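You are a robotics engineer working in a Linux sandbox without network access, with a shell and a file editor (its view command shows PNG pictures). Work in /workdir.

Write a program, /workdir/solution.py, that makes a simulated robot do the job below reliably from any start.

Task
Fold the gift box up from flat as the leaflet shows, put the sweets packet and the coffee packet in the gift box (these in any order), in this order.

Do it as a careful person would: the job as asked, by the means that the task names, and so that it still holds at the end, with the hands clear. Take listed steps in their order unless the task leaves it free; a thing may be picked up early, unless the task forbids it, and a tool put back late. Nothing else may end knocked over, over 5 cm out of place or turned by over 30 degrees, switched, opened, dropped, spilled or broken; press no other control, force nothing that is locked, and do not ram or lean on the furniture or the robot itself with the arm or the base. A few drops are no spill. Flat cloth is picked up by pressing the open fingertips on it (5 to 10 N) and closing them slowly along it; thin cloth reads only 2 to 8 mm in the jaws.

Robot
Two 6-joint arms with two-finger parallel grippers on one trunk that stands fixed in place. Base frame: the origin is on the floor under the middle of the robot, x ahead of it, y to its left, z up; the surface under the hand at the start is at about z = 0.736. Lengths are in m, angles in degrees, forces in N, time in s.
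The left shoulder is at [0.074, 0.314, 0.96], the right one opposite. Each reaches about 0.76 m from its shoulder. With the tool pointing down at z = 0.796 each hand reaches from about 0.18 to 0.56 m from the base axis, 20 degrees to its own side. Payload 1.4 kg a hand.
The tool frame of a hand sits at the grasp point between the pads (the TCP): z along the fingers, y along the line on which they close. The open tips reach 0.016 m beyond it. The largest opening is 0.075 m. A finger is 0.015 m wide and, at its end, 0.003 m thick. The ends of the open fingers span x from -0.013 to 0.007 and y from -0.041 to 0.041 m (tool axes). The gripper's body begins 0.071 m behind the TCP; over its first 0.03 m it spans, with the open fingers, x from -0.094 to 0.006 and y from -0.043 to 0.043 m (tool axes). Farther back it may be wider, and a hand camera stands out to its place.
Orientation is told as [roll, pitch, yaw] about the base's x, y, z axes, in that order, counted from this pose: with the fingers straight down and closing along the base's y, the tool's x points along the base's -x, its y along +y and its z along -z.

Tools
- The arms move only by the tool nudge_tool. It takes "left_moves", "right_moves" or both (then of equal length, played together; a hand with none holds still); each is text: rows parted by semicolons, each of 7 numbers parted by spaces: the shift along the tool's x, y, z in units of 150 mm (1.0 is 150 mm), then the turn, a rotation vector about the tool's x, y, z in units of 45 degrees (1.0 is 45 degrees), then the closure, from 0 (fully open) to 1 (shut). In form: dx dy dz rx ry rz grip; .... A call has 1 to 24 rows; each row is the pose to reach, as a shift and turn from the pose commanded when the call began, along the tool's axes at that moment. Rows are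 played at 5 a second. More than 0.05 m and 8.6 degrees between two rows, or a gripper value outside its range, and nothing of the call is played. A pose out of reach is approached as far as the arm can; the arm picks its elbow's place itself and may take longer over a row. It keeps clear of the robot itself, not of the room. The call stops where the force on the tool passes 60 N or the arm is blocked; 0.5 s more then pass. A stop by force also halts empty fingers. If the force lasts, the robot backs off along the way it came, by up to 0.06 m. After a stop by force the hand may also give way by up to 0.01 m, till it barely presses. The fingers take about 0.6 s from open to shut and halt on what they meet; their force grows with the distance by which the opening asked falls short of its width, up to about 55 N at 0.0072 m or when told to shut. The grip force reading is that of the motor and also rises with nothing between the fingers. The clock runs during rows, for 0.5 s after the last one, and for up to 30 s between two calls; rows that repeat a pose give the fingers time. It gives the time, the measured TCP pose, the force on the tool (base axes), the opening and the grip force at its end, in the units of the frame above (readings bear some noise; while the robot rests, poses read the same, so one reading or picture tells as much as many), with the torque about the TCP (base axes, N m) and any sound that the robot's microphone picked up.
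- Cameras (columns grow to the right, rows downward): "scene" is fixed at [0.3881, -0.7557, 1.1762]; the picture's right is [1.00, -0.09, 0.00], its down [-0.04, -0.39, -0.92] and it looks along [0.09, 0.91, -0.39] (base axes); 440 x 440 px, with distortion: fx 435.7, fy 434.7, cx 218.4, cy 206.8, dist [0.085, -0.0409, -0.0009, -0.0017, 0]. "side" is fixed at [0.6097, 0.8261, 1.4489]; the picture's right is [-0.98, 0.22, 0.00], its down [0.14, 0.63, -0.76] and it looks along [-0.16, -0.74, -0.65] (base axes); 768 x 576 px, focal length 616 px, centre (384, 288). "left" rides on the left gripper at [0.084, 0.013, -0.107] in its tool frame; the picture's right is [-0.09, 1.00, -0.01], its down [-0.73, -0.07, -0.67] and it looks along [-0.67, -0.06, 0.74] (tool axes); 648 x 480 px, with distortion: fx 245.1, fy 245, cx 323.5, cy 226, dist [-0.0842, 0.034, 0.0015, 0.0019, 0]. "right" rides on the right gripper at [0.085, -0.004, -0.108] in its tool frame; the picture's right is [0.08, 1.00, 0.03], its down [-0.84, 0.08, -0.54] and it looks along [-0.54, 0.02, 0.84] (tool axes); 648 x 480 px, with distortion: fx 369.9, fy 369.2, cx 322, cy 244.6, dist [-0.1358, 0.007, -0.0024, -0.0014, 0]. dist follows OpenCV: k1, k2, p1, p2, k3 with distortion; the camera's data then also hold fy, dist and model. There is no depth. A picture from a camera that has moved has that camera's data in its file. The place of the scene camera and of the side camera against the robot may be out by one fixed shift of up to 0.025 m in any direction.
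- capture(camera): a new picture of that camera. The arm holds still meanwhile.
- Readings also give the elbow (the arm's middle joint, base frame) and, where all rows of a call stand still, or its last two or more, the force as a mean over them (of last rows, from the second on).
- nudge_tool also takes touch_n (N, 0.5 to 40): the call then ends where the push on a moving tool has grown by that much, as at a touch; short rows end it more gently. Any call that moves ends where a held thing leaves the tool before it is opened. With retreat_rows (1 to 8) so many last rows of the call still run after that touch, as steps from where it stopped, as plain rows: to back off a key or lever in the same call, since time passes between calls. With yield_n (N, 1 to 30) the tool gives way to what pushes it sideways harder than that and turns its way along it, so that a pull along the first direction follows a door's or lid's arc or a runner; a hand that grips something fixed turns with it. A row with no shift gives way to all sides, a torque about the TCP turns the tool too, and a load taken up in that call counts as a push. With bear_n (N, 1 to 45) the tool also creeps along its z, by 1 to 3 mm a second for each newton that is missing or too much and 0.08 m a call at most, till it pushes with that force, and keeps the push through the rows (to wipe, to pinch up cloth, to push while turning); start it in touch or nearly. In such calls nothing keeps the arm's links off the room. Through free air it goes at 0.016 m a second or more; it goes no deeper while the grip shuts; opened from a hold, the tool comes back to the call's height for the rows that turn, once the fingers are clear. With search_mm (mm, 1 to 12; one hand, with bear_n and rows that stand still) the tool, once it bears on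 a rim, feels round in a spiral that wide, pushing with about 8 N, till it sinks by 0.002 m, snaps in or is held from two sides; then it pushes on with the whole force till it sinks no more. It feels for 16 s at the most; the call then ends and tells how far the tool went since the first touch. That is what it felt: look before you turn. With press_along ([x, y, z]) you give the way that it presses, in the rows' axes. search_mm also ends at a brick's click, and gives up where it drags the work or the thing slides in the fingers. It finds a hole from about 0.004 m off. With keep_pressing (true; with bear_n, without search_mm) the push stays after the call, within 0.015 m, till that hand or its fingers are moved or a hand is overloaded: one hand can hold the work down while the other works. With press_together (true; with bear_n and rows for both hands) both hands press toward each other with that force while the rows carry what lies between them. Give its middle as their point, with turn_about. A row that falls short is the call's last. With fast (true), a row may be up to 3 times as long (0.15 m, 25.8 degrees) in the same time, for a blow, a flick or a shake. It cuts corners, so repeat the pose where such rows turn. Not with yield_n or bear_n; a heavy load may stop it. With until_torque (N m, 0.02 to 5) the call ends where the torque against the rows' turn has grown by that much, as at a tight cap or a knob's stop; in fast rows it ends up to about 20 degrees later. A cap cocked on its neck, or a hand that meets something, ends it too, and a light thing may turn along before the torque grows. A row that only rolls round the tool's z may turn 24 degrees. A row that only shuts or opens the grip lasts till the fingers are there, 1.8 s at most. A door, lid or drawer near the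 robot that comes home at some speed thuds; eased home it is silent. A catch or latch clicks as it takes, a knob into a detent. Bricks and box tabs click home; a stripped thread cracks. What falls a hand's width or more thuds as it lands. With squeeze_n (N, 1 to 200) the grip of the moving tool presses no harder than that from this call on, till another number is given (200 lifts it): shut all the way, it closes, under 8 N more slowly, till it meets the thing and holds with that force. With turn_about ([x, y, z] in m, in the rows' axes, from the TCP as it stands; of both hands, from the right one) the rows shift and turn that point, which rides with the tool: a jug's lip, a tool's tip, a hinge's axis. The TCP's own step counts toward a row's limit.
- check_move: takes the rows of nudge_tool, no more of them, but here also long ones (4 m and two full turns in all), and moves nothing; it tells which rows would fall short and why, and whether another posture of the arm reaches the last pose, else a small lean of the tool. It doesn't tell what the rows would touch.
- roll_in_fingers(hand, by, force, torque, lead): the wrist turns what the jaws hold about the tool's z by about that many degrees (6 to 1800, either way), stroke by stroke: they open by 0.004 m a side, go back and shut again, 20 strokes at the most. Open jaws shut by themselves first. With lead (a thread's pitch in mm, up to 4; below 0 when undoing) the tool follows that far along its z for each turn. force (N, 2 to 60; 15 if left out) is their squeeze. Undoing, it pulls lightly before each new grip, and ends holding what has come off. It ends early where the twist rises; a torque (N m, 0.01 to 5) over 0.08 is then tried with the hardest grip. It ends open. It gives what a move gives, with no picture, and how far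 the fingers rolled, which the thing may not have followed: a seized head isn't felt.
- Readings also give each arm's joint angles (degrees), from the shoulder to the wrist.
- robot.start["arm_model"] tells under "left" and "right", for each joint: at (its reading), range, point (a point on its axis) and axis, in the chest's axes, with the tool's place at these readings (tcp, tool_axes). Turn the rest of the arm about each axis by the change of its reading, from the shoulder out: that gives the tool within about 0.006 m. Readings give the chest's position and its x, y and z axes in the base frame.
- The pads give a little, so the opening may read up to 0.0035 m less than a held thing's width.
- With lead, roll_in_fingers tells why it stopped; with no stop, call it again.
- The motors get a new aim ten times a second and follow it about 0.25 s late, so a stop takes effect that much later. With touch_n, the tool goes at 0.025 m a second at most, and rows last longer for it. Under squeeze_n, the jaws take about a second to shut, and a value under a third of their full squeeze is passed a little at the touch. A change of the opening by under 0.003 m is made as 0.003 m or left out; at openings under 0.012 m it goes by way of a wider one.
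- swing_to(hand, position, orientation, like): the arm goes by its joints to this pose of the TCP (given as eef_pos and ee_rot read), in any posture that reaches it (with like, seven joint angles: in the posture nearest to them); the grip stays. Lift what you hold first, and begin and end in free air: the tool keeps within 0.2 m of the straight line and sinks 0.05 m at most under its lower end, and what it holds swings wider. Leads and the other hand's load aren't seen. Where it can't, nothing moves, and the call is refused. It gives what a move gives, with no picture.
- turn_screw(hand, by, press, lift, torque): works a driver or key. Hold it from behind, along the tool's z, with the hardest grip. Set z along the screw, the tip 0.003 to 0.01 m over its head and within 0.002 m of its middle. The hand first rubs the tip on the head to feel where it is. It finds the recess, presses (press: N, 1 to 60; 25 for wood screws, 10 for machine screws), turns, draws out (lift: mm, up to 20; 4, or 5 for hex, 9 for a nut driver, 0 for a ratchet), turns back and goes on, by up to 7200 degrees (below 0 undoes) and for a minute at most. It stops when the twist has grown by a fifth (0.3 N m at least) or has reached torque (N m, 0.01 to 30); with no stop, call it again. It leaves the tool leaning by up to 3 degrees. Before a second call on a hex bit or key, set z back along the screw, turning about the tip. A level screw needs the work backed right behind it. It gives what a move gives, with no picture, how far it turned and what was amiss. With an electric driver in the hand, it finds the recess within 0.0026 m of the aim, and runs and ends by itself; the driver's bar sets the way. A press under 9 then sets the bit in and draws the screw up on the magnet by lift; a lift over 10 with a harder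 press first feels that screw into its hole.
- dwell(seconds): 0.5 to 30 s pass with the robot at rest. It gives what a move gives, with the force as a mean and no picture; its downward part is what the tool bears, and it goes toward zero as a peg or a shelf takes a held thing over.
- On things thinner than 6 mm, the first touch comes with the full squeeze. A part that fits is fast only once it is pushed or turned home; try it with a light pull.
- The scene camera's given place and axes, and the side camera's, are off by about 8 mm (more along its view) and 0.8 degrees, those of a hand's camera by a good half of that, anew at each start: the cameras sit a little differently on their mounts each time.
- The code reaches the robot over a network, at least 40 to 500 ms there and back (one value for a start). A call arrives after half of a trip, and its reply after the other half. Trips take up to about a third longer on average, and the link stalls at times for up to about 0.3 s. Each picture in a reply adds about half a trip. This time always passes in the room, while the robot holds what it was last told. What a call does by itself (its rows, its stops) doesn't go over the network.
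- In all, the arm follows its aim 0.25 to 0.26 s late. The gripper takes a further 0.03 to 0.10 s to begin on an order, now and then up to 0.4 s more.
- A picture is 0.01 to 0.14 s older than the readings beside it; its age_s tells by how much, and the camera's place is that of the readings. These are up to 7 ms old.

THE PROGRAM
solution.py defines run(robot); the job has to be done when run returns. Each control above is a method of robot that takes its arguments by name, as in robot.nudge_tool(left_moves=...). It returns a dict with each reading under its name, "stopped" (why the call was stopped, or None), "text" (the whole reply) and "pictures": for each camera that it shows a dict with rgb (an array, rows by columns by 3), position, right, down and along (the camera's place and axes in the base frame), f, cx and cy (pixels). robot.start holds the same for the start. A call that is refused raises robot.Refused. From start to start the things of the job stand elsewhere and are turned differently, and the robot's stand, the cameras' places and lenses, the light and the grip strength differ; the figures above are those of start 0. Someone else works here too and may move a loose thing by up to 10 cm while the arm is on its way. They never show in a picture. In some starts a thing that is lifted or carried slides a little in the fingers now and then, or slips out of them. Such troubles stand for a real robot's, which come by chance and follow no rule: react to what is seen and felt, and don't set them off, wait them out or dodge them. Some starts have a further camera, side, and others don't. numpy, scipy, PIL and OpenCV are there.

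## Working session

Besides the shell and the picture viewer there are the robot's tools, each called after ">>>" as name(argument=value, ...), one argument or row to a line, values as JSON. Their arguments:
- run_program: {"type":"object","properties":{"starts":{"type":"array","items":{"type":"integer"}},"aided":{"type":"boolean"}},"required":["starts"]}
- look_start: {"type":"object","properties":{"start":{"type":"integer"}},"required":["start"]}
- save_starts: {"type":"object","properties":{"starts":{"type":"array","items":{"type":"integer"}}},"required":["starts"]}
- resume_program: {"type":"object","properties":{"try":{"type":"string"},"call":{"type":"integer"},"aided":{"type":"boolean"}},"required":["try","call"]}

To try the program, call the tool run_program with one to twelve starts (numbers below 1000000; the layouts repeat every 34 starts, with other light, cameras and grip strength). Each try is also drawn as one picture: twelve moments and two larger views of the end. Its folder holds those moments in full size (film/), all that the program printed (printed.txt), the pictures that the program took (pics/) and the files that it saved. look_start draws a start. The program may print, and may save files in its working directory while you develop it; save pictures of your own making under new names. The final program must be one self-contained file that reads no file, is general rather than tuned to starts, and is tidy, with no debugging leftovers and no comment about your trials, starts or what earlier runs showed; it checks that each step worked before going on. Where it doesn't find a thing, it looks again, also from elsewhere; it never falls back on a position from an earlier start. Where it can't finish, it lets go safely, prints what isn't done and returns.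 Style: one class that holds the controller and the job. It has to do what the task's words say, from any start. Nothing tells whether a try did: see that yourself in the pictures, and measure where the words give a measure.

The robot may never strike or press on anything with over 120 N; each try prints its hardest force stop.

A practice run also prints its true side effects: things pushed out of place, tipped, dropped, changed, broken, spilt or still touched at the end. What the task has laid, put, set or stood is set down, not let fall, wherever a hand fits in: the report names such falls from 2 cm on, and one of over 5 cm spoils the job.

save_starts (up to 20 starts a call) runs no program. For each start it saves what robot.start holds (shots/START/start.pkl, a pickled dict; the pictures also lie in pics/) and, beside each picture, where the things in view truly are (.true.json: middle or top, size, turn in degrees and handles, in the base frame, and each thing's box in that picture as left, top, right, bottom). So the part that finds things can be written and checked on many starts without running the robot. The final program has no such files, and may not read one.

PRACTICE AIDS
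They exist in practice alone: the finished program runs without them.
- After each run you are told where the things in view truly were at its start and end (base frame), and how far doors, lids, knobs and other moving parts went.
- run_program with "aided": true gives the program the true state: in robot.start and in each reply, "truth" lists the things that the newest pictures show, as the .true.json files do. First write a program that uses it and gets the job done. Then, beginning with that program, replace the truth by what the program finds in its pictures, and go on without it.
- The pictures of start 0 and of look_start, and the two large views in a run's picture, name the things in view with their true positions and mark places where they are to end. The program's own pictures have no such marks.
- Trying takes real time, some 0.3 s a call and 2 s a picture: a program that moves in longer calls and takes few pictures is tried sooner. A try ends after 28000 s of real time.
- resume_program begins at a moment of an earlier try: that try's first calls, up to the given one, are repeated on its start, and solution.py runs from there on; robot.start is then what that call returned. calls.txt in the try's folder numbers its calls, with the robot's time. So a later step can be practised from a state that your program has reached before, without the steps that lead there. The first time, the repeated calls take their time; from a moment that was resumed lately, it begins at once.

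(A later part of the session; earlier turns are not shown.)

```bash
cd /workdir && wc -l src/*.py && cat dev/cfg.py && cat dev/build.sh && cat src/a_base.py
```

```text
  233 src/a_base.py
  263 src/b_arms.py
  300 src/c_sight.py
  250 src/d_setup.py
  282 src/e_fold.py
   87 src/f_job.py
 1415 total
NOSIDE=lambda n:n%2==1
TRUTH=False
STOP=None
SNAP=()
EXP='e3'
GO_ON=False
DEC=0
#!/bin/bash
cd /workdir; cat src/[a-z]_*.py > dev/prog.py; python3 -c "import ast;ast.parse(open('dev/prog.py').read())"
"""Folds the flat gift box up and puts the sweets packet and the coffee packet into it.

Lengths are in mm, angles in degrees and forces in N. The box frame lies on the table under the
middle of the box's floor: x runs across the box away from the robot, y along it to the left.
A side (of the box, and the hand that works there) is LEFT or RIGHT, a long wall is NEAR or FAR.
"""
import re
from itertools import product
from types import SimpleNamespace

import cv2
import numpy as np
from scipy.spatial.transform import Rotation

LEFT, RIGHT = SIDES = 1, -1
NEAR, FAR = WALLS = -1, 1
SIDE_NAME = {LEFT: "left", RIGHT: "right"}
WALL_NAME = {NEAR: "near", FAR: "far"}
X, Y, Z = np.eye(3)
RAD = np.pi / 180

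# The arms: what each joint yields to a load, and how far it trails its aim by friction.
MOVING_JOINTS = [0, 1, 3, 4, 5, 6]
STIFFNESS = np.array([80, 80, 80, 20, 10, 10]) * 1000 * RAD ** 2
TRAIL_UP = np.array([0.42, 1.0, 0.95, 1.3, 1.22, 1.0])
TRAIL_DOWN = -np.array([0.42, 1.65, 1.05, 1.5, 1.25, 1.1])
OPEN = 75
TIP = 16 * Z
TIP_CORNERS = np.array([(5.5, -39.5, 14.5), (5.5, 39.5, 14.5)])
TABLE_HEIGHT = 736

# The blank: where its creases lie, and how far its flaps reach.
CARD = 3
WALL_CREASE, WALL_HEIGHT = 66.5, 58.5
EAR_CREASE = 104.8
END_CREASE, END_HEIGHT, END_TOP = 108.3, 58, 6.7

PACKETS = {"sweets": (95, 50, 30), "coffee": (86, 48, 34)}


def sin(angle):
    return np.sin(angle * RAD)


def cos(angle):
    return np.cos(angle * RAD)


def tan(angle):
    return np.tan(angle * RAD)


def length(vectors):
    return np.linalg.norm(vectors, axis=-1)


def unit(vectors):
    return vectors / (length(vectors)[..., None] + 1e-12)


def rot(vector):
    """The matrix of a turn about a vector, by as many degrees as it is long."""
    return cv2.Rodrigues(np.asarray(vector, float) * RAD)[0]


def rot_vector(turn):
    return Rotation.from_matrix(turn).as_rotvec(degrees=True)


def pose(place, turn=np.eye(3)):
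    frame = np.eye(4)
    frame[:3, :3], frame[:3, 3] = turn, place
    return frame


def pose_from_axes(metres, axes):
    left, _, right = np.linalg.svd(np.transpose(axes))
    return pose(np.multiply(metres, 1000), left @ right)


def inverse(frame):
    return pose(-frame[:3, :3].T @ frame[:3, 3], frame[:3, :3].T)


def carry(frame, points):
    return np.asarray(points) @ frame[:3, :3].T + frame[:3, 3]


def hinged(point, vector):
    """The motion of a turn about a line through a point."""
    turn = rot(vector)
    return pose(point - turn @ point, turn)


def difference(first, second):
    """Shift and turn from one pose to another, in the axes of the first."""
    change = inverse(first) @ second
    return change[:3, 3], rot_vector(change[:3, :3])


def between(first, second, share):
    shift, turn = difference(first, second)
    return first @ pose(shift * share, rot(turn * share))


def slide_twists(axes):
    return np.hstack([axes, np.zeros_like(axes)])


def turn_twists(points, axes):
    return np.hstack([np.cross(points, axes), axes]) * RAD


def wrenches(points, forces):
    """Forces at points, in the form whose product with a twist is the work done along it."""
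    return np.hstack([forces, np.cross(points, forces)])


def facing(yaw, pitch=0):
    """A tool orientation: fingers down, then pitched away from the hand's camera."""
    return rot(yaw * Z) @ rot(-pitch * Y) @ np.diag([-1.0, 1, -1])


def across(side, pitch=20):
    """The orientation in which a hand's jaws close across the box, its camera on its own side."""
    return facing(-side * 90, pitch)


def fingertip(finger, opening):
    return TIP + finger * opening / 2 * Y


def key(place, turn, opening=None, force=(0, 0, 0), point=TIP):
    """A way point: a point of the tool at a place, where it pushes with a force."""
    return SimpleNamespace(pose=pose(place - turn @ point, turn), opening=opening,
                           force=np.array(force, float), point=point)


def changed(original, **changes):
    return SimpleNamespace(**{**vars(original), **changes})


def raised(way_point, height, **changes):
    """A way point moved straight up, without its push."""
    return changed(way_point, pose=pose(height * Z) @ way_point.pose, force=0 * Z, **changes)


def blank_panels():
    """The panels of the flat blank, each with its outline and the crease to its parent."""
    panels = {}

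    def add(name, parent, point, axis, outline, mirror):
        corners = cv2.convexHull(np.float32(outline) * np.float32(mirror))[:, 0]
        panels[name] = SimpleNamespace(
            parent=parent, point=point + CARD / 2 * Z, axis=axis,
            corners=np.c_[corners, np.full(len(corners), CARD / 2)],
            creases=panels[parent].creases + [name] if parent else [])

    def strip(start, end, half_width, end_half_width):
        return [(-half_width, start), (half_width, start), (end_half_width, end), (-end_half_width, end)]

    add("floor", None, 0 * Z, Z, strip(-END_CREASE, END_CREASE, WALL_CREASE, WALL_CREASE), (1, 1))
    for wall in WALLS:
        outline = list(product((WALL_CREASE, WALL_CREASE + WALL_HEIGHT), (-105.5, 105.5)))
        add(("wall", wall), "floor", wall * WALL_CREASE * X, -wall * Y, outline, (wall, 1))
        for side in SIDES:
            outline = [(70, 105), (123, 105), (120.5, 144), (107, 168), (70, 168)]
            add(("ear", wall, side), ("wall", wall), side * EAR_CREASE * Y, side * X, outline, (wall, side))
    for side in SIDES:
        parent, start = "floor", END_CREASE
        for part, size, widths in (("outer", END_HEIGHT, (67.5, 67.5)), ("top", END_TOP, (64, 64)),
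                                   ("inner", 57.5, (64, 61.5))):
            add((part, side), parent, side * start * Y, side * X, strip(start, start + size, *widths), (1, side))
            parent, start = (part, side), start + size
    return panels


def rim_points(panels, spacing=7):
    """Points along the rims of all panels, with their directions and whether the card is cut there."""
    rows = []
    for index, (name, panel) in enumerate(panels.items()):
        creases = [other for other in panels.values() if other is panel or other.parent == name]
        for start, end in zip(panel.corners, np.roll(panel.corners, -1, axis=0)):
            count = int(length(end - start) / spacing)
            cut = all(length(np.cross((start + end) / 2 - crease.point, crease.axis)) > 2 for crease in creases)
            rows += [(start + (end - start) * (i + 0.5) / count, unit(end - start), index, cut)
                     for i in range(count)]
    place, along, panel, cut = map(np.array, zip(*rows))
    return SimpleNamespace(place=place, along=along, panel=panel, cut=cut)


def estimate_layout(panels):
    """Where each estimated quantity lies in the state vector, and how uncertain it is at first."""
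    spreads = {"box": [100, 100, 30], "table": [8]}
    spreads.update({name: [0.3] for name, panel in panels.items() if panel.parent})
    for side in SIDES:
        spreads["mount", side] = [3.5, 3.5, 6] + [0.45] * 3
        spreads["offsets", side] = [0.8, 0.8, 1.2, 2.2, 2, 2]
        spreads["play", side] = [0.22, 0.18, 0.22, 0.3, 0.3, 0.3]
    for camera in ("scene", "side"):
        spreads["mount", camera] = [16] * 3 + [0.8] * 3
    ends = np.cumsum([len(spread) for spread in spreads.values()])
    slots = {name: np.arange(end - len(spread), end) for (name, spread), end in zip(spreads.items(), ends)}
    return slots, np.concatenate(list(spreads.values()))


PANELS = blank_panels()
RIM = rim_points(PANELS)
SLOT, FIRST_SPREAD = estimate_layout(PANELS)


def project(view, camera, points):
    """The pixels of points for a camera frame; points out of the lens's field land far outside."""
    x, y, depth = np.moveaxis(carry(inverse(camera), points), -1, 0)
    x, y = x / np.maximum(depth, 1), y / np.maximum(depth, 1)
    k1, k2, p1, p2, k3 = view.distortion
    r2 = x * x + y * y
    gain = 1 + k1 * r2 + k2 * r2 ** 2 + k3 * r2 ** 3
    bent = np.stack([x * gain + 2 * p1 * x * y + p2 * (r2 + 2 * x * x),
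                     y * gain + 2 * p2 * x * y + p1 * (r2 + 2 * y * y)], axis=-1)
    in_field = (depth > 10) & (r2 < 3.5) & (1 + 3 * k1 * r2 + 5 * k2 * r2 ** 2 > 0.15)
    return np.where(in_field[..., None], view.centre + view.focal * bent, -1000)


def sample(image, pixels):
    """The values of an image on a two-dimensional array of pixels; zero outside it."""
    return cv2.remap(np.asarray(image, np.float32), pixels.astype(np.float32), None, cv2.INTER_LINEAR)


def disc(radius):
    return cv2.getStructuringElement(cv2.MORPH_ELLIPSE, (2 * int(radius) + 1,) * 2)
```

```bash
cd /workdir && cat src/b_arms.py
```

```text
class GiftBoxPacker:
    """The controller of both arms, the estimate of what lies where, and the job."""

    def __init__(self, robot):
        self.robot = robot
        self.reading = robot.start
        self.arms = {side: self.describe_arm(side) for side in SIDES}
        self.fixed_cameras = [name for name in ("scene", "side") if name in robot.start["pictures"]]
        self.state = np.zeros(len(FIRST_SPREAD))
        self.state[SLOT["table"]] = TABLE_HEIGHT
        self.covariance = np.diag(FIRST_SPREAD ** 2)
        self.whites = {}
        self.doubts = {}
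        self.views = []
        self.packets = {}
        self.table_edge = None
        self.holder = None
        self.carried = None
        self.clicks = 0
        self.locked = set()
        for side in SIDES:
            self.take_up_reading(side)

    # ---------------------------------------------------------------- kinematics

    def describe_arm(self, side):
        model = self.robot.start["arm_model"][SIDE_NAME[side]]
        picture = self.robot.start["pictures"][SIDE_NAME[side]]
        chest = np.array(self.robot.start["chest position"])
        angles, limits, points, axes = (np.array(model[name], float)[MOVING_JOINTS]
                                        for name in ("at", "range", "point", "axis"))
        camera = pose_from_axes(picture["position"], [picture[name] for name in ("right", "down", "along")])
        return SimpleNamespace(angles=angles, limits=limits.T, points=(points + chest) * 1000, axes=unit(axes),
                               tool=pose_from_axes(model["tcp"] + chest, model["tool_axes"]),
                               camera=inverse(self.read_pose(side)) @ camera,
                               bias=np.zeros(6), trail=np.zeros(6), opening=OPEN)

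    def forward(self, side, joints):
        """The tool pose at these joint angles, and the twist of each joint."""
        arm = self.arms[side]
        frame, points, axes = np.eye(4), [], []
        for point, axis, angle in zip(arm.points, arm.axes, joints - arm.angles):
            points.append(carry(frame, point))
            axes.append(frame[:3, :3] @ axis)
            frame = frame @ hinged(point, axis * angle)
        return frame @ arm.tool, turn_twists(points, axes)

    def backward(self, side, goal, joints, margin=3):
        """The joint angles near the given ones that come closest to a pose, and by how much they miss."""
        low, high = self.arms[side].limits + np.outer((1, -1), (1, 1, 4, 1, 1, 1)) * margin
        joints = np.clip(joints, low, high)
        for _ in range(40):
            tool, twists = self.forward(side, joints)
            error = np.r_[goal[:3, 3] - tool[:3, 3], rot_vector(goal[:3, :3] @ tool[:3, :3].T)]
            slope = np.hstack([twists[:, :3] + np.cross(twists[:, 3:], tool[:3, 3]), twists[:, 3:] / RAD])
            damping = 5e-4 * (1 + length(error) ** 1.5) * np.eye(6)
            step = np.linalg.solve(slope @ slope.T + damping, slope @ error)
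            slope[(joints <= low) & (step < 0) | (joints >= high) & (step > 0)] = 0
            step = np.linalg.solve(slope @ slope.T + damping, slope @ error)
            if np.abs(step).max() < 0.002:
                break
            joints = np.clip(joints + step * min(1, 23 / np.abs(step).max()), low, high)
        return joints, length(error)

    def posture(self, side, goal):
        """Like backward, from the postures in which the arm works over the table."""
        options = []
        for wrist in (0, -90, 90):
            options.append(self.backward(side, goal, np.array([-side * 25, 50, 50, 30, 90, wrist])))
            if options[-1][1] < 0.2:
                break
        return min(options, key=lambda option: option[1])

    def reaches(self, side, *way_points):
        return all(self.posture(side, way_point.pose)[1] < 1 for way_point in way_points)

    def leaning(self, side, turn, places, point=TIP):
        """An orientation, leant outward by as little as lets the hand reach all these places."""
        outward = unit((places[0] - self.arms[side].points[0]) * (1, 1, 0))
        for lean in range(0, 61, 6):
            leant = rot(lean * np.cross(outward, Z)) @ turn
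            if self.reaches(side, *(key(place + 12 * outward, leant, point=point) for place in places)):
                return leant
        raise RuntimeError(f"the {SIDE_NAME[side]} hand does not reach that far")

    def read(self, side, quantity):
        return np.array(self.reading[f"{SIDE_NAME[side]}_{quantity}"], float)

    def read_pose(self, side):
        turn = Rotation.from_euler("xyz", self.read(side, "ee_rot"), degrees=True).as_matrix()
        return pose(self.read(side, "eef_pos") * 1000, turn @ facing(0))

    def read_joints(self, side):
        return self.backward(side, self.read_pose(side), self.read(side, "joint angles")[MOVING_JOINTS], 0)[0]

    def width(self, side):
        return float(self.read(side, "width")) * 1000

    def offsets(self, side):
        """What has to be added to an arm's joint readings to give the true angles."""
        return self.state[SLOT["offsets", side]]

    def tool(self, side):
        """Where the tool truly is."""
        return self.forward(side, self.read_joints(side) + self.offsets(side))[0]

    def aim(self, side, **changes):
        """The way point that a hand was last sent to."""
        arm = self.arms[side]
        last = SimpleNamespace(pose=self.forward(side, arm.goal + self.offsets(side))[0],
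                               opening=arm.opening, force=arm.force, point=arm.point)
        return changed(last, **changes)

    def last_order(self, side):
        return self.aim(side, pose=self.forward(side, self.arms[side].motors)[0])

    def lag(self, side):
        return carry(self.aim(side).pose, TIP) - carry(self.tool(side), TIP)

    # ---------------------------------------------------------------- motion

    def take_up_reading(self, side):
        """Goes on from where an arm is, when it is not known how far its last order was played."""
        arm = self.arms[side]
        arm.goal = self.read_joints(side)
        arm.motors = arm.goal + arm.bias + 0.7 * arm.trail
        arm.push, arm.force, arm.point = np.zeros(6), 0 * Z, TIP

    def plan(self, side, way_points):
        """Motor aims that lead the joints by their friction and by what the wanted push bends them."""
        arm = changed(self.arms[side])
        reached = self.read_joints(side) + arm.push
        arm.trail = np.clip(arm.motors - arm.bias - reached, TRAIL_DOWN, TRAIL_UP)
        orders = [self.last_order(side)]
        for way_point in way_points:
            joints, miss = self.backward(side, way_point.pose, arm.goal + self.offsets(side))
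            if miss > 20:
                raise RuntimeError(f"a pose is out of the {SIDE_NAME[side]} arm's reach")
            tool, twists = self.forward(side, joints)
            arm.goal = joints - self.offsets(side)
            arm.opening, arm.force, arm.point = way_point.opening, way_point.force, way_point.point
            arm.push = twists @ wrenches(carry(tool, arm.point), arm.force) / STIFFNESS
            travel = arm.goal + arm.push - reached
            moving = np.abs(travel) > 0.08
            arm.trail = np.where(moving, np.where(travel > 0, TRAIL_UP, TRAIL_DOWN), arm.trail)
            reached = reached + travel * moving
            arm.motors = np.clip(arm.goal + arm.push + arm.trail + arm.bias, *(arm.limits + [[0.6], [-0.6]]))
            orders.append(changed(way_point, pose=self.forward(side, arm.motors)[0]))
        return arm, orders

    @staticmethod
    def subdivide(paths, step, turn_step, force_step):
        """Cuts the legs of both hands' paths into equally many short pieces."""
        pieces = {side: [] for side in paths}
        for leg in range(max(map(len, paths.values())) - 1):
            legs = {side: (path + path[-1:] * (leg + 2))[leg:leg + 2] for side, path in paths.items()}
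            count = max(np.max(length([*difference(start.pose, end.pose), end.force - start.force])
                               / (step, turn_step, force_step)) for start, end in legs.values())
            for (side, (start, end)), share in product(legs.items(), np.linspace(0, 1, int(count) + 2)[1:]):
                pieces[side].append(SimpleNamespace(
                    pose=between(start.pose, end.pose, share),
                    **{name: (1 - share) * getattr(start, name) + share * getattr(end, name)
                       for name in ("opening", "force", "point")}))
        return pieces

    def move_both(self, paths, step=25, turn_step=6, force_step=4, hold=0, free=False, **options):
        """Leads the hands through their way points; a free move teaches what the joints fall short by."""
        whole = {side: [self.aim(side)] for side in paths}
        for side, path in paths.items():
            for way_point in path:
                kept = way_point.opening is None
                whole[side].append(changed(way_point, opening=whole[side][-1].opening) if kept else way_point)
        before = {side: self.read_joints(side) for side in paths}
        plans = {side: self.plan(side, pieces)
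                 for side, pieces in self.subdivide(whole, step, turn_step, force_step).items()}
        self.arms.update({side: arm for side, (arm, _) in plans.items()})
        self.play({side: orders + orders[-1:] * hold for side, (_, orders) in plans.items()}, options)
        for side in paths if free else ():
            arm, joints = self.arms[side], self.read_joints(side)
            arm.bias = arm.bias + 0.7 * np.clip(arm.goal - joints, -1.7, 1.7) * (np.abs(joints - before[side]) > 0.3)

    def play(self, orders, options):
        """Sends motor aims to the robot, the first of each hand being the one that it holds now."""
        rows = {side: orders[side][:1] + pieces for side, pieces in self.subdivide(orders, 48, 8.3, np.inf).items()}
        while max(map(len, rows.values())) > 1:
            moves = {f"{SIDE_NAME[side]}_moves": "; ".join(self.row_text(path[0], row) for row in path[1:25])
                     for side, path in rows.items()}
            try:
                self.reading = self.listen(self.robot.nudge_tool(**moves, **options))
                trouble = "would meet" in self.reading["text"] and "the robot is in its own way"
            except self.robot.Refused as refusal:
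                trouble = f"a move was refused: {refusal}"
            if trouble:
                for side in rows:
                    self.take_up_reading(side)
                raise RuntimeError(trouble)
            if self.reading["stopped"]:
                self.handle_stop(rows)
                break
            rows = {side: path[24:] for side, path in rows.items()}

    def handle_stop(self, rows):
        """A stop takes both arms' aims back. If a flap has merely come off a finger, they are sent again."""
        lost_touch = re.search(r"row (\d+).*left the tool", self.reading["stopped"])
        if not lost_touch or self.carried is not None:
            for side in SIDES:
                self.take_up_reading(side)
                self.arms[side].motors = self.arms[side].goal
            raise RuntimeError(self.reading["stopped"])
        rest = {side: [self.last_order(side)] for side in SIDES}
        rest.update({side: path[min(int(lost_touch[1]), len(path) - 1):] for side, path in rows.items()})
        self.play({side: [changed(path[0], pose=self.read_pose(side)), *path] for side, path in rest.items()}, {})

    def listen(self, reply):
        self.clicks += reply["text"].partition("heard:")[2].partition("\n")[0].count("click")
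        return reply

    @staticmethod
    def row_text(origin, order):
        shift, turn = difference(origin.pose, order.pose)
        numbers = *(shift / 150), *(turn / 45), np.clip(1 - order.opening / OPEN, 0, 1)
        return " ".join(f"{number:.5f}" for number in numbers)

    def move(self, side, *way_points, **options):
        self.move_both({side: way_points}, **options)

    def travel(self, goals):
        """Through free air: the fingertips go straight, the wrists turn as their joints allow."""
        paths = {}
        for side, goal in goals.items():
            joints = self.arms[side].goal + self.offsets(side), self.posture(side, goal.pose)[0]
            tips = carry(self.aim(side).pose, TIP), carry(goal.pose, TIP)
            paths[side] = [key(tip, self.forward(side, angles)[0][:3, :3], goal.opening)
                           for tip, angles in zip(np.linspace(*tips, 6)[1:-1], np.linspace(*joints, 6)[1:-1])]
            paths[side].append(goal)
        self.move_both(paths, step=40, turn_step=8, hold=1, squeeze_n=200)

    def grip(self, side, opening, **options):
        """Opens or shuts the jaws, and waits until they have come to rest."""
        for _ in range(8):
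            before = self.width(side)
            self.move(side, self.aim(side, opening=opening), hold=2, **options)
            if min(abs(self.width(side) - before), abs(self.width(side) - opening)) < 1.5:
                break

    def rise(self, side, height, **changes):
        """Takes the fingertips straight up to a height over the table, if they are lower."""
        missing = self.table() + height - carry(self.aim(side).pose, TIP)[2]
        self.move(side, raised(self.aim(side), max(missing, 0), **changes))

    def synchronise(self, side):
        """Gives an arm in free air an absolute aim, which the later relative moves count from."""
        arm = self.arms[side]
        joints = self.read_joints(side)
        goal = self.forward(side, joints)[0]
        angles = Rotation.from_matrix(goal[:3, :3] @ facing(0)).as_euler("xyz", degrees=True)
        try:
            self.reading = self.robot.swing_to(hand=SIDE_NAME[side], position=(goal[:3, 3] / 1000).tolist(),
                                               orientation=angles.tolist())
        except self.robot.Refused:
            return
        arm.goal, arm.motors, arm.bias = joints, joints, np.zeros(6)
```

```bash
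cd /workdir && cat src/c_sight.py
```

```text
    # ---------------------------------------------------------------- the estimate

    def table(self):
        return self.state[SLOT["table"]][0]

    def angle(self, *crease):
        return self.state[SLOT[crease]][0]

    def place(self):
        """The x, y and yaw of the box."""
        return self.state[SLOT["box"]]

    def on_table(self, place):
        return pose((place[0], place[1], self.table()), rot(place[2] * Z))

    def assume(self, name, value, spread):
        """Replaces what is known of a quantity."""
        slot = SLOT[name]
        self.state[slot] = value
        self.covariance[slot] = self.covariance[:, slot] = 0
        self.covariance[slot, slot] = np.square(spread)

    def doubt(self, creases, likely, possible):
        """Notes that some creases have been worked on: the next look tries all their possible angles."""
        if not self.is_locked(creases[0]):
            self.doubts[tuple(creases)] = possible
            for crease, angle in zip(creases, likely):
                self.assume(crease, angle, 30)

    def is_locked(self, crease):
        """The tabs of an end hold its own creases, and those of the long walls."""
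        return bool(self.locked) if crease[0] == "wall" else crease[-1] in self.locked

    def note_locked(self, side):
        self.locked.add(side)
        self.doubts = {creases: angles for creases, angles in self.doubts.items() if not self.is_locked(creases[0])}
        for crease in filter(self.is_locked, list(PANELS)[1:]):
            self.assume(crease, {"top": 83, "inner": 96}.get(crease[0], 89), 1)

    def panel_frames(self):
        """The frame of each panel, and the twists by which the estimated quantities move it."""
        box = self.on_table(self.place())
        twists = np.zeros((len(self.state), 6))
        twists[SLOT["box"]] = slide_twists(X), slide_twists(Y), turn_twists(box[:3, 3], Z)
        twists[SLOT["table"]] = slide_twists(Z)
        found = {"floor": (box, twists)}
        for name, panel in list(PANELS.items())[1:]:
            frame, twists = found[panel.parent][0], found[panel.parent][1].copy()
            twists[SLOT[name]] = turn_twists(carry(frame, panel.point), frame[:3, :3] @ panel.axis)
            found[name] = frame @ hinged(panel.point, panel.axis * self.angle(*name)), twists
        return [np.array(part) for part in zip(*found.values())]

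    def camera(self, view):
        """The true frame of a view's camera, and the twists by which the estimated quantities move it."""
        frame, twists = view.frame, np.zeros((len(self.state), 6))
        if view.name in SIDES:
            joints = view.joints + self.offsets(view.name) + self.state[SLOT["play", view.name]]
            tool, joint_twists = self.forward(view.name, joints)
            frame = tool @ self.arms[view.name].camera
            twists[SLOT["offsets", view.name]] = twists[SLOT["play", view.name]] = joint_twists
        shift, turn = self.state[SLOT["mount", view.name]].reshape(2, 3)
        frame = frame @ pose(shift, rot(turn))
        axes = frame[:3, :3].T
        twists[SLOT["mount", view.name]] = *slide_twists(axes), *turn_twists(frame[:3, 3], axes)
        return frame, twists

    def update(self, prior, findings, reach):
        """One robust least-squares step from the prior state; gives the covariance that goes with it."""
        slopes, errors, spreads = (np.concatenate([getattr(finding, name) for finding in findings])
                                   for name in ("slopes", "errors", "spreads"))
        weighted = slopes.T / (spreads ** 2 * (1 + (errors / (reach / 4 + spreads / 4)) ** 2))
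        known = np.linalg.inv(self.covariance)
        covariance = np.linalg.inv(known + weighted @ slopes)
        self.state += covariance @ (weighted @ errors - known @ (self.state - prior))
        return (covariance + covariance.T) / 2

    # ---------------------------------------------------------------- pictures

    def capture(self, name):
        camera = SIDE_NAME.get(name, name)
        return self.view(name, self.listen(self.robot.capture(camera=camera))["pictures"][camera])

    def view(self, name, picture):
        """The lens and place of a picture, and maps of its colours relative to the grey of the table."""
        view = SimpleNamespace(
            name=name, tips=None, distortion=picture.get("dist", np.zeros(5)),
            focal=np.array([picture["f"], picture.get("fy", picture["f"])]),
            centre=np.array([picture["cx"], picture["cy"]]),
            frame=pose_from_axes(picture["position"], [picture[axis] for axis in ("right", "down", "along")]))
        if name in SIDES:
            tool = view.frame @ inverse(self.arms[name].camera)
            view.joints = self.backward(name, tool, self.read_joints(name), 0)[0]
        rgb = cv2.GaussianBlur(np.float32(picture["rgb"]), (0, 0), 0.7)
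        grid = np.array([list(product(range(300, 600, 10), range(-450, 450, 10), [self.table()]))])
        greys = sample(rgb, project(view, self.camera(view)[0], grid))[0]
        greys = greys[(greys[:, 0] < 1.35 * greys[:, 1]) & (greys[:, 1] > 45)]
        if len(greys) > 60:
            self.whites[name] = np.median(greys[greys[:, 1] > 0.6 * np.percentile(greys[:, 1], 80)], axis=0)
        red, green, blue = np.moveaxis(rgb / self.whites.get(name, 150), -1, 0)
        view.light = np.maximum(red, green)
        view.chroma = red - green
        redness = view.chroma / (red + green + 0.12)
        blueness = (blue - green) / (blue + green + 0.12)
        lit = view.light > 0.3

        def evidence(mask):
            return np.float32(np.where(mask, 1, -1 * lit))

        def patches(mask):
            return cv2.morphologyEx(np.uint8(mask), cv2.MORPH_CLOSE, disc(2))

        view.colours = {"box": evidence(redness > 0.29),
                        "sweets": evidence(patches((redness > 0.055) & (redness < 0.36) & (blueness > -0.25 * redness))),
                        "coffee": evidence(patches((redness < -0.055) & (blueness < 0.04)))}
        around = disc(4 if name in SIDES else 2)
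        closed = cv2.morphologyEx(redness, cv2.MORPH_CLOSE, around)
        brighter = cv2.morphologyEx(green, cv2.MORPH_TOPHAT, around) / (green + 0.05)
        view.cuts = np.minimum((closed - redness) / (np.abs(closed) + 0.05), brighter) * (closed > 0.29)
        if name in SIDES and self.table_edge is None:
            view.tips = self.find_fingertips(view)
        return view

    def find_fingertips(self, view):
        """The pixels of the two dark, open fingertips in a hand's picture."""
        mount = self.arms[view.name].camera
        size = int(view.focal[0] * 0.14)
        tips = []
        for left, top in np.int32(project(view, mount, TIP_CORNERS) - size):
            window = view.light[max(top, 0):top + 3 * size, max(left, 0):left + 2 * size]
            if window.shape != (3 * size, 2 * size):
                return None
            dark, bright = np.percentile(window[2 * size:], 15), np.percentile(window[:size // 2], 30)
            mask = cv2.morphologyEx(np.uint8(window < (dark + bright) / 2), cv2.MORPH_OPEN, np.ones((3, 3)))
            count, labels, stats, _ = cv2.connectedComponentsWithStats(mask)
            if count < 2 or bright < dark + 0.25:
                return None
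            rows, columns = np.nonzero(labels == 1 + stats[1:, cv2.CC_STAT_AREA].argmax())
            if rows.min() < 3:
                return None
            tips.append((left + columns[rows <= rows.min() + 2].mean(), top + rows.min() - 0.5))
        return np.array(tips)

    @staticmethod
    def point_finding(view, camera, points, pixels, twists, spread):
        """How far some points lie from the pixels at which they were seen."""
        shown = project(view, camera, points)
        slopes = np.stack([project(view, camera, points + axis) - shown for axis in (X, Y, Z)], -1).reshape(-1, 3)
        good = (length(slopes) > 0) & (length(slopes) < 100) & (pixels.ravel() > -1000)
        return SimpleNamespace(slopes=(wrenches(np.repeat(points, 2, axis=0), unit(slopes)) @ twists.T)[good],
                               errors=(pixels - shown).ravel()[good] / length(slopes[good]),
                               spreads=np.full(good.sum(), spread))

    def fingertip_finding(self, view):
        camera, twists = self.camera(view)
        slot = SLOT["mount", view.name]
        shift, turn = self.state[slot].reshape(2, 3)
        tool = camera @ inverse(self.arms[view.name].camera @ pose(shift, rot(turn)))
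        twists[np.setdiff1d(range(len(twists)), slot)] = 0
        return self.point_finding(view, camera, carry(tool, TIP_CORNERS), view.tips, -twists, 1.5)

    def edge_finding(self, view, reach, skipped=()):
        """How far the visible rims of the box lie from the picture's edges.

        Against the table a rim shows as a step out of the red, against other card as the light line
        of its cut edge.
        """
        frames, twists = self.panel_frames()
        camera, camera_twists = self.camera(view)
        eye = camera[:3, 3]
        turns = frames[RIM.panel, :3, :3]
        points = np.einsum("nij,nj->ni", turns, RIM.place) + frames[RIM.panel, :3, 3]
        along, normal, sight = np.einsum("nij,nj->ni", turns, RIM.along), turns[:, :, 2], unit(eye - points)
        front = np.sign(np.sum(normal * sight, axis=1, keepdims=True))
        outward = unit(np.cross(along, sight)) * front
        distance = length(eye - points)
        beside = points + outward * np.maximum(4.5, 3 * distance / view.focal[0])[:, None]
        backed = np.isfinite(self.first_hit(frames, eye, beside))
        cut_shows = RIM.cut & (np.sum(np.cross(along, normal) * sight, axis=1) > 0.3)
        trusted = np.array([not set(panel.creases) & set(skipped) for panel in PANELS.values()])
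        used = (self.first_hit(frames, eye, points) > distance - 2.5) & (cut_shows | ~backed) & trusted[RIM.panel]
        points = points + CARD / 2 * normal * front * ~backed[:, None]

        pixels = project(view, camera, points)
        direction = project(view, camera, points + outward) - pixels
        scale = np.clip(length(direction), 0.1, 5)
        span = int(min(2 * reach * scale.max(), 90)) + 3
        steps = np.arange(-span, span + 1) / 2

        def profile(image, shift=0):
            return sample(image, pixels[:, None] + unit(direction)[:, None] * (steps + shift)[:, None])

        colour = view.colours["box"]
        fall = (profile(view.chroma, -1) - profile(view.chroma, 1)) / (np.abs(profile(view.chroma, -3)) + 0.05)
        fall *= (profile(colour, -3) > 0.5) & (profile(colour, 3) < -0.5)
        share = np.abs(steps) / np.maximum(reach * scale, 1.5)[:, None]
        response = np.where(backed[:, None], profile(view.cuts), fall / 2) * (share <= 1) * (1 - 0.3 * share)
        found = used & (response.max(axis=1) > 0.1)
        in_sight = (np.abs(profile(colour, -3) * profile(colour, 3)) > 0.2)[:, span]
        missed = used & ~found & in_sight
        slopes = np.einsum("nk,nsk->ns", wrenches(points, outward)[found], twists[RIM.panel[found]] - camera_twists)
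        return SimpleNamespace(slopes=slopes, errors=(steps[response.argmax(axis=1)] / scale)[found],
                               spreads=3 * np.hypot(0.6 / scale[found], 0.7),
                               found=found.sum(), missed=np.where(backed, 0.3, 1)[missed].sum())

    @staticmethod
    def first_hit(frames, eye, points):
        """How far rays from an eye toward some points go until they meet a panel."""
        nearest, rays = np.full(len(points), np.inf), unit(points - eye)
        for frame, panel in zip(frames, PANELS.values()):
            start, ways = carry(inverse(frame), eye), rays @ frame[:3, :3]
            distance = (CARD / 2 - start[2]) / (ways[:, 2] + 1e-12)
            inward = np.cross(Z, np.roll(panel.corners, -1, axis=0) - panel.corners)
            inside = ((start + ways * distance[:, None]) @ inward.T >= np.sum(panel.corners * inward, axis=1)).all(1)
            nearest = np.where(inside & (distance > 0), np.minimum(nearest, distance), nearest)
        return nearest

    def match(self, views, colour, solids, guess, span, turn_span, cell=4):
        """The place near a guess at which a thing best covers its colour, and how well (1 for each view)."""
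        extent = length(np.vstack(solids)).max()
        size, shifts = int((extent + 120) / cell), int(span / cell)
        steps = np.arange(-size - shifts, size + shifts + 1) * cell
        grid = np.concatenate(np.meshgrid(guess[0] + steps, guess[1] + steps, self.table()), axis=-1)
        cameras = [self.camera(view)[0] for view in views]
        maps = [sample(view.colours[colour], project(view, camera, grid)) for view, camera in zip(views, cameras)]
        best, best_score = guess, -np.inf
        for yaw in guess[2] + np.linspace(-turn_span, turn_span, 2 * int(turn_span * RAD * extent / cell / 3.5) + 3):
            scores = 0
            for camera, evidence in zip(cameras, maps):
                eye, stencil = camera[:3, 3], np.zeros((2 * size + 1,) * 2, np.float32)
                for solid in solids:
                    rays = carry(self.on_table((*guess[:2], yaw)), solid) - eye
                    shadow = eye + rays * (self.table() - eye[2]) / np.minimum(rays[:, 2:], -20)
                    corners = np.int32(((shadow[:, :2] - guess[:2]) / cell + size) * 16)
                    cv2.fillConvexPoly(stencil, cv2.convexHull(corners), 1, shift=4)
                stencil = 2 * stencil - cv2.dilate(stencil, disc(extent / 7 / cell))
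                scores = scores + cv2.matchTemplate(evidence, stencil / np.abs(stencil).sum(), cv2.TM_CCORR)
            _, score, _, cells = cv2.minMaxLoc(scores)
            if score > best_score:
                best, best_score = np.r_[guess[:2] + (np.array(cells) - shifts) * cell, yaw], score
        return best, best_score

    def match_box(self, views, span, turn_span):
        frames = self.panel_frames()[0]
        solids = [carry(inverse(frames[0]) @ frame, panel.corners) for frame, panel in zip(frames, PANELS.values())]
        return self.match(views, "box", solids, self.place(), span, turn_span)

    def locate_box(self, span=120, turn_span=24, aligning=False):
        """Fits the estimate to the newest views, and tells what share of the box's rims they show.

        While the cameras are still being aligned, each view is first searched by itself.
        """
        for side in SIDES:
            self.assume(("play", side), 0, FIRST_SPREAD[SLOT["play", side]])
        for crease in list(PANELS)[1:]:
            self.covariance[SLOT[crease], SLOT[crease]] += 9 * (self.angle(*crease) > 3 and not self.is_locked(crease))
        self.assume("box", self.match_box(self.views, span, turn_span)[0], (50, 50, 20))
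        prior = self.state.copy()

        def refine(reach, skipped=()):
            edges = [self.edge_finding(view, reach, skipped) for view in self.views]
            tips = [self.fingertip_finding(view) for view in self.views if view.tips is not None]
            return self.update(prior, edges + tips, reach)

        def tally(slot=None, angles=None):
            if slot is not None:
                self.state[slot] = angles
            edges = [self.edge_finding(view, 3) for view in self.views]
            return np.sum([(finding.found, finding.missed) for finding in edges], axis=0)

        if aligning:
            self.update(prior, [self.outline_finding(view) for view in self.views], 200)
            for reach in (24, 18, 14):
                refine(reach)
        for reach in (10, 7):
            refine(reach, sum(self.doubts, ()))
        for creases, possible in self.doubts.items():
            slot = np.concatenate([SLOT[crease] for crease in creases])
            self.state[slot] = prior[slot] = max(possible, key=lambda angles: tally(slot, angles) @ (1, -1))
        self.doubts = {}
        self.covariance = [refine(reach) for reach in (6, 4, 3)][-1]
        found, missed = tally()
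        return found / (found + missed + 10)

    def outline_finding(self, view):
        """How far the blank lies from where one view alone shows it."""
        seen, score = self.match_box([view], 100, 10)
        camera, camera_twists = self.camera(view)
        frames, twists = self.panel_frames()
        corners = PANELS["floor"].corners
        return self.point_finding(view, camera, carry(frames[0], corners),
                                  project(view, camera, carry(self.on_table(seen), corners)),
                                  twists[0] - camera_twists, 4 if score > 0.3 else 100)

    def locate_packet(self, name, views, guess, span):
        """Where the views show a packet best, and how well."""
        solid = np.array(list(product((-0.5, 0.5), (-0.5, 0.5), (0, 1)))) * PACKETS[name]
        rough = self.match(views, name, [solid], np.array(guess, float), span, 90)[0]
        closer = self.match(views, name, [solid], rough, 24, 90, cell=2)[0]
        return self.match(views, name, [solid], closer, 6, 9, cell=1)
```

```bash
cd /workdir && cat src/d_setup.py
```

```text
    # ---------------------------------------------------------------- looking

    def free_sides(self):
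        return [side for side in SIDES if not self.holder or self.holder[0] != side]

    def lookout(self, side, x, y, turn, distance=200):
        """The way point from which a hand's camera sees a spot of the table beside the fingers."""
        spot, in_view = np.array([x, y, self.table()]), np.array([47 - 0.36 * distance, 0, distance])
        return key(spot, self.leaning(side, turn, [spot], in_view), OPEN, point=in_view)

    def withdraw(self, goals):
        """Takes the hands up and to places in free air, and mends aims that have gone astray."""
        for side in goals:
            if carry(self.aim(side).pose, TIP)[2] < self.table() + 70:
                self.rise(side, 90)
        self.travel(goals)
        for side, goal in goals.items():
            if length(self.lag(side)) > 13:
                self.synchronise(side)
                self.move(side, goal, hold=1)

    def stand_aside(self, side):
        self.withdraw({side: self.lookout(side, 390, side * 260, across(side))})

    def take_views(self, turn=across, ahead=0, apart=110, distance=200):
        """Brings the free hands' cameras to bear on the box and takes pictures with all cameras."""
        x, y = np.clip(self.place()[:2], (340, -120), (470, 120))
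        self.withdraw({side: self.lookout(side, x + ahead, y + side * apart, turn(side), distance)
                       for side in self.free_sides()})
        self.views = [self.capture(name) for name in self.fixed_cameras + self.free_sides()]

    def look(self, **viewpoint):
        """Brings the estimate of the box up to date; failing that, searches widely from elsewhere."""
        self.take_views(**viewpoint)
        if self.fit_box(0.68):
            return
        for ahead, enough in () if self.holder else ((-40, 0.62), (40, 0.5)):
            self.take_views(lambda side: facing(0, 10), ahead, 150)
            if self.fit_box(enough, 240, 88):
                return
            for crease in set(list(PANELS)[1:]) - set(sum(self.doubts, ())):
                if self.angle(*crease) > 3:
                    self.doubt([crease], [self.angle(*crease)], range(0, 120, 4))
        raise RuntimeError("the box is not to be seen")

    def fit_box(self, enough, *search, **options):
        """Fits the estimate to the newest views, and takes that back if too few rims bear it out."""
        before = self.state.copy(), self.covariance.copy(), self.doubts
        if self.locate_box(*search, **options) > enough:
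            return True
        self.state, self.covariance, self.doubts = before
        return False

    def calibrate(self):
        """Finds the blank, and learns from it how the cameras and the joint readings are off."""
        for side in SIDES:
            self.synchronise(side)
        self.assume("box", (420, 0, 0), (100, 100, 30))
        self.views = [self.view(name, self.robot.start["pictures"][name]) for name in self.fixed_cameras]
        for ahead, apart in ((0, 130), (-60, 200), (60, 200)):
            self.state[SLOT["box"]] = self.match_box(self.views, 260, 90)[0]
            self.take_views(lambda side: facing(0, 10), ahead, apart)
            if self.fit_box(0.55, aligning=True):
                break
        else:
            raise RuntimeError("the flat box is not to be seen")
        self.look(turn=lambda side: facing(-side * 45, 28), ahead=50, apart=70, distance=130)
        self.look(turn=lambda side: rot(-side * 30 * X) @ facing(0), ahead=-40, apart=110, distance=140)
        self.look(turn=lambda side: facing(-side * 60), apart=130, distance=110)
        self.look()

    def find_packet(self, name):
        """Finds a packet in the newest views, or else by looking over the table."""
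        for x, y in [(None, None)] * bool(self.views) + [(430, 290), (300, 250), (520, 200)]:
            if x:
                self.withdraw({side: self.lookout(side, x, side * y, facing(0, 10)) for side in SIDES})
                self.views = [self.capture(camera) for camera in (*self.fixed_cameras, *SIDES)]
            places = [self.locate_packet(name, self.views, (440, side * 290, 0), 310) for side in SIDES]
            place, score = max(places, key=lambda found: found[1])
            if score > 0.3 * len(self.views):
                self.packets[name] = place
                return
        raise RuntimeError(f"the {name} packet is not to be seen")

    def feel_table_edge(self):
        """Feels from what distance on there is table in front of the robot."""
        corners = carry(self.on_table(self.place()), np.vstack([panel.corners for panel in PANELS.values()]))
        resting = np.vstack([corners, *self.packets.values()])
        self.table_edge = np.min(resting[:, 0] + 0.18 * np.abs(resting[:, 1]))
        self.stand_aside(LEFT)
        for x in range(250, int(self.table_edge) - 10, 20):
            probe = key(np.array([x, 0, self.table()]), across(RIGHT), 0)
            if any(length(place[:2] - (x, 0)) < 95 for place in self.packets.values()):
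                continue
            self.travel({RIGHT: raised(probe, 45)})
            self.move(RIGHT, raised(probe, 12), free=True)
            self.move(RIGHT, raised(probe, -16), step=6, hold=1)
            touched = self.lag(RIGHT)[2] > 7
            self.rise(RIGHT, 45)
            if touched:
                self.table_edge = x
                break

    # ---------------------------------------------------------------- making room

    def drag(self, side, start, end, press=0):
        """Brings the shut fingertips down at one place and draws them to another."""
        turn = self.leaning(side, facing(-side * 60, 15), [start, start + 55 * Z, end])
        self.withdraw({side: key(end + 80 * Z, turn, 0)})
        self.move(side, key(start + 55 * Z, turn), free=True)
        self.move(side, key(start, turn), key(start, turn, force=-press * Z), key(end, turn, force=-press * Z),
                  step=10, hold=1)
        self.note("dragged", side)
        self.move(side, key(end - self.lag(side), turn), key(end + 10 * unit(start - end) + 20 * Z, turn))

    def pull_blank_nearer(self):
        """Slides the blank by a press on its middle or, if the fingers slip, by the edge of its end."""
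        before = self.place()
        side = LEFT if before[1] > 0 else RIGHT
        self.stand_aside(-side)
        goal = self.station(side * max(60, self.sideways()))
        start, end = (carry(self.on_table(place), CARD * Z) for place in (before, goal))
        self.drag(side, start, end + 30 * unit(end - start), press=10)
        self.state[SLOT["box"][:2]] = (before + goal)[:2] / 2
        self.look()
        if length(self.place() - before) < 15:
            self.stand_aside(-side)
            self.drag(side, *carry(self.on_table(self.place()), [(85, side * 195, 0), (-15, side * 185, 0)]), press=6)
            self.look()

    def station(self, y=0, reserve=70):
        """The place at which the box is worked on: within easy reach, its floor on the table."""
        return np.array([np.clip(self.table_edge + reserve, 390, 380 + reserve), y, 0])

    def sideways(self):
        """The farther out the box has to stay, the nearer it is drawn to the hand that raises a wall."""
        return 50 + 1.7 * (self.station()[0] - 390)

    def clear_of_work(self):
        """How far to the side a packet must keep from the middle to be out of the hands' way."""
        return max(315, 255 + self.sideways())

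    def in_the_way(self, name):
        corners = np.array(list(product((-0.5, 0.5), repeat=3))) * PACKETS[name]
        return np.abs(carry(self.on_table(self.packets[name]), corners)[:, 1]).min() < self.clear_of_work()

    def put_aside(self, name):
        side = self.pick_up(name)
        start = self.packets[name]
        spot = np.array([max(390, self.table_edge + 130), side * (self.clear_of_work() + 53), 0])
        corner = np.array([spot[0], *start[1:]] if start[0] > spot[0] else [start[0], spot[1], start[2]])
        self.bring(name, side, [(start, 10), (corner, 10), (spot, 10)])
        self.set_down(name, side, spot, 0)

    # ---------------------------------------------------------------- the packets

    def grasp(self, side, place):
        """A way point with the jaws astride a packet, if the hand reaches one; turns the place to match."""
        bearing = np.arctan2(*(place - self.arms[side].points[0])[1::-1]) / RAD
        place[2] = (place[2] - bearing + 90) % 180 - 90 + bearing
        for pitch in (20, 10, 0, 30):
            way_point = key(np.r_[place[:2], self.table() + 9], facing(place[2], pitch), OPEN)
            if self.reaches(side, way_point, raised(way_point, 80)):
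                return way_point
        return None

    def pull_nearer(self, name, side):
        """Hooks the shut fingers behind a packet and draws it toward the shoulder."""
        place = self.packets[name]
        way = (self.arms[side].points[0] - place) * (1, 1, 0)
        depth = np.abs(rot(-place[2] * Z) @ unit(way)) @ PACKETS[name] / 2
        behind = np.r_[place[:2], self.table() + 14] - unit(way) * (depth + 18)
        self.drag(side, behind, behind + unit(way) * (length(way) - 420))
        self.views = []
        self.find_packet(name)

    def look_under_hand(self, name, side):
        """Finds a packet anew with the camera of the hand over it; tells how far it was from its place."""
        self.state[SLOT["play", side]] = 0
        before = self.packets[name]
        self.packets[name], score = self.locate_packet(name, [self.capture(side)], before, 40)
        if score < 0.55:
            self.views = []
            self.find_packet(name)
            return np.inf
        return length((self.packets[name] - before)[:2])

    def pick_up(self, name):
        """Takes hold of a packet, and tells with which hand."""
        for _ in range(6):
            side = LEFT if self.packets[name][1] > 0 else RIGHT
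            grasp = self.grasp(side, self.packets[name])
            self.stand_aside(-side)
            if not grasp:
                self.pull_nearer(name, side)
                continue
            self.withdraw({side: self.lookout(side, 400, self.packets[name][1], facing(0, 10))})
            self.travel({side: raised(grasp, 65)})
            if self.look_under_hand(name, side) < 15 and self.grasp(side, self.packets[name]):
                break
        else:
            raise RuntimeError(f"the {name} packet cannot be reached")
        grasp = self.grasp(side, self.packets[name])
        self.travel({side: raised(grasp, 55)})
        self.move(side, raised(grasp, 36), free=True)
        self.move(side, raised(grasp, 10), step=8, hold=1)
        if self.lag(side)[2] > 6:
            raise RuntimeError(f"a finger came down on the {name} packet")
        self.move(side, grasp, step=8)
        self.grip(side, 0, squeeze_n=12)
        self.note("gripped", side)
        if self.width(side) < 20:
            raise RuntimeError(f"the {name} packet is not in the jaws")
        self.carried = inverse(self.on_table(self.packets[name])) @ grasp.pose
        return side

    def bring(self, name, side, stops, **options):
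        """Carries the held packet through places, each at its height over the table."""
        self.move(side, *(self.aim(side, pose=pose(height * Z) @ self.on_table(place) @ self.carried)
                          for place, height in stops), **options)
        self.packets[name] = np.array(stops[-1][0], float)
        if self.width(side) < 20:
            raise RuntimeError(f"the {name} packet has slipped out")

    def set_down(self, name, side, place, height):
        self.bring(name, side, [(place, height - 4)], step=5, hold=1)
        self.note("set down", side)
        self.carried = None
        self.grip(side, min(OPEN, self.width(side) + 16))
        self.rise(side, 75)
        self.grip(side, OPEN)
        self.look_under_hand(name, side)

    def in_box(self, name):
        x, y, _ = carry(inverse(self.on_table(self.place())), self.packets[name])
        return abs(x) < WALL_CREASE - 20 and abs(y) < END_CREASE - 25

    def pack(self, name):
        """Lays a packet across the box, in the half that is free."""
        side = half = self.pick_up(name)
        box = self.on_table(self.place())
        for other in PACKETS:
            if other != name and self.in_box(other):
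                half = -np.sign(carry(inverse(box), self.packets[other])[1])
        beside, inside = (np.r_[carry(box, y * Y)[:2], self.place()[2]] for y in (side * 190, half * 45))
        self.bring(name, side, [(np.r_[beside[0], self.packets[name][1:]], 10), (beside, 10), (beside, 78)])
        self.bring(name, side, [(inside, 78)], free=True)
        self.bring(name, side, [(inside, 12)], step=12)
        self.set_down(name, side, inside, CARD)
```

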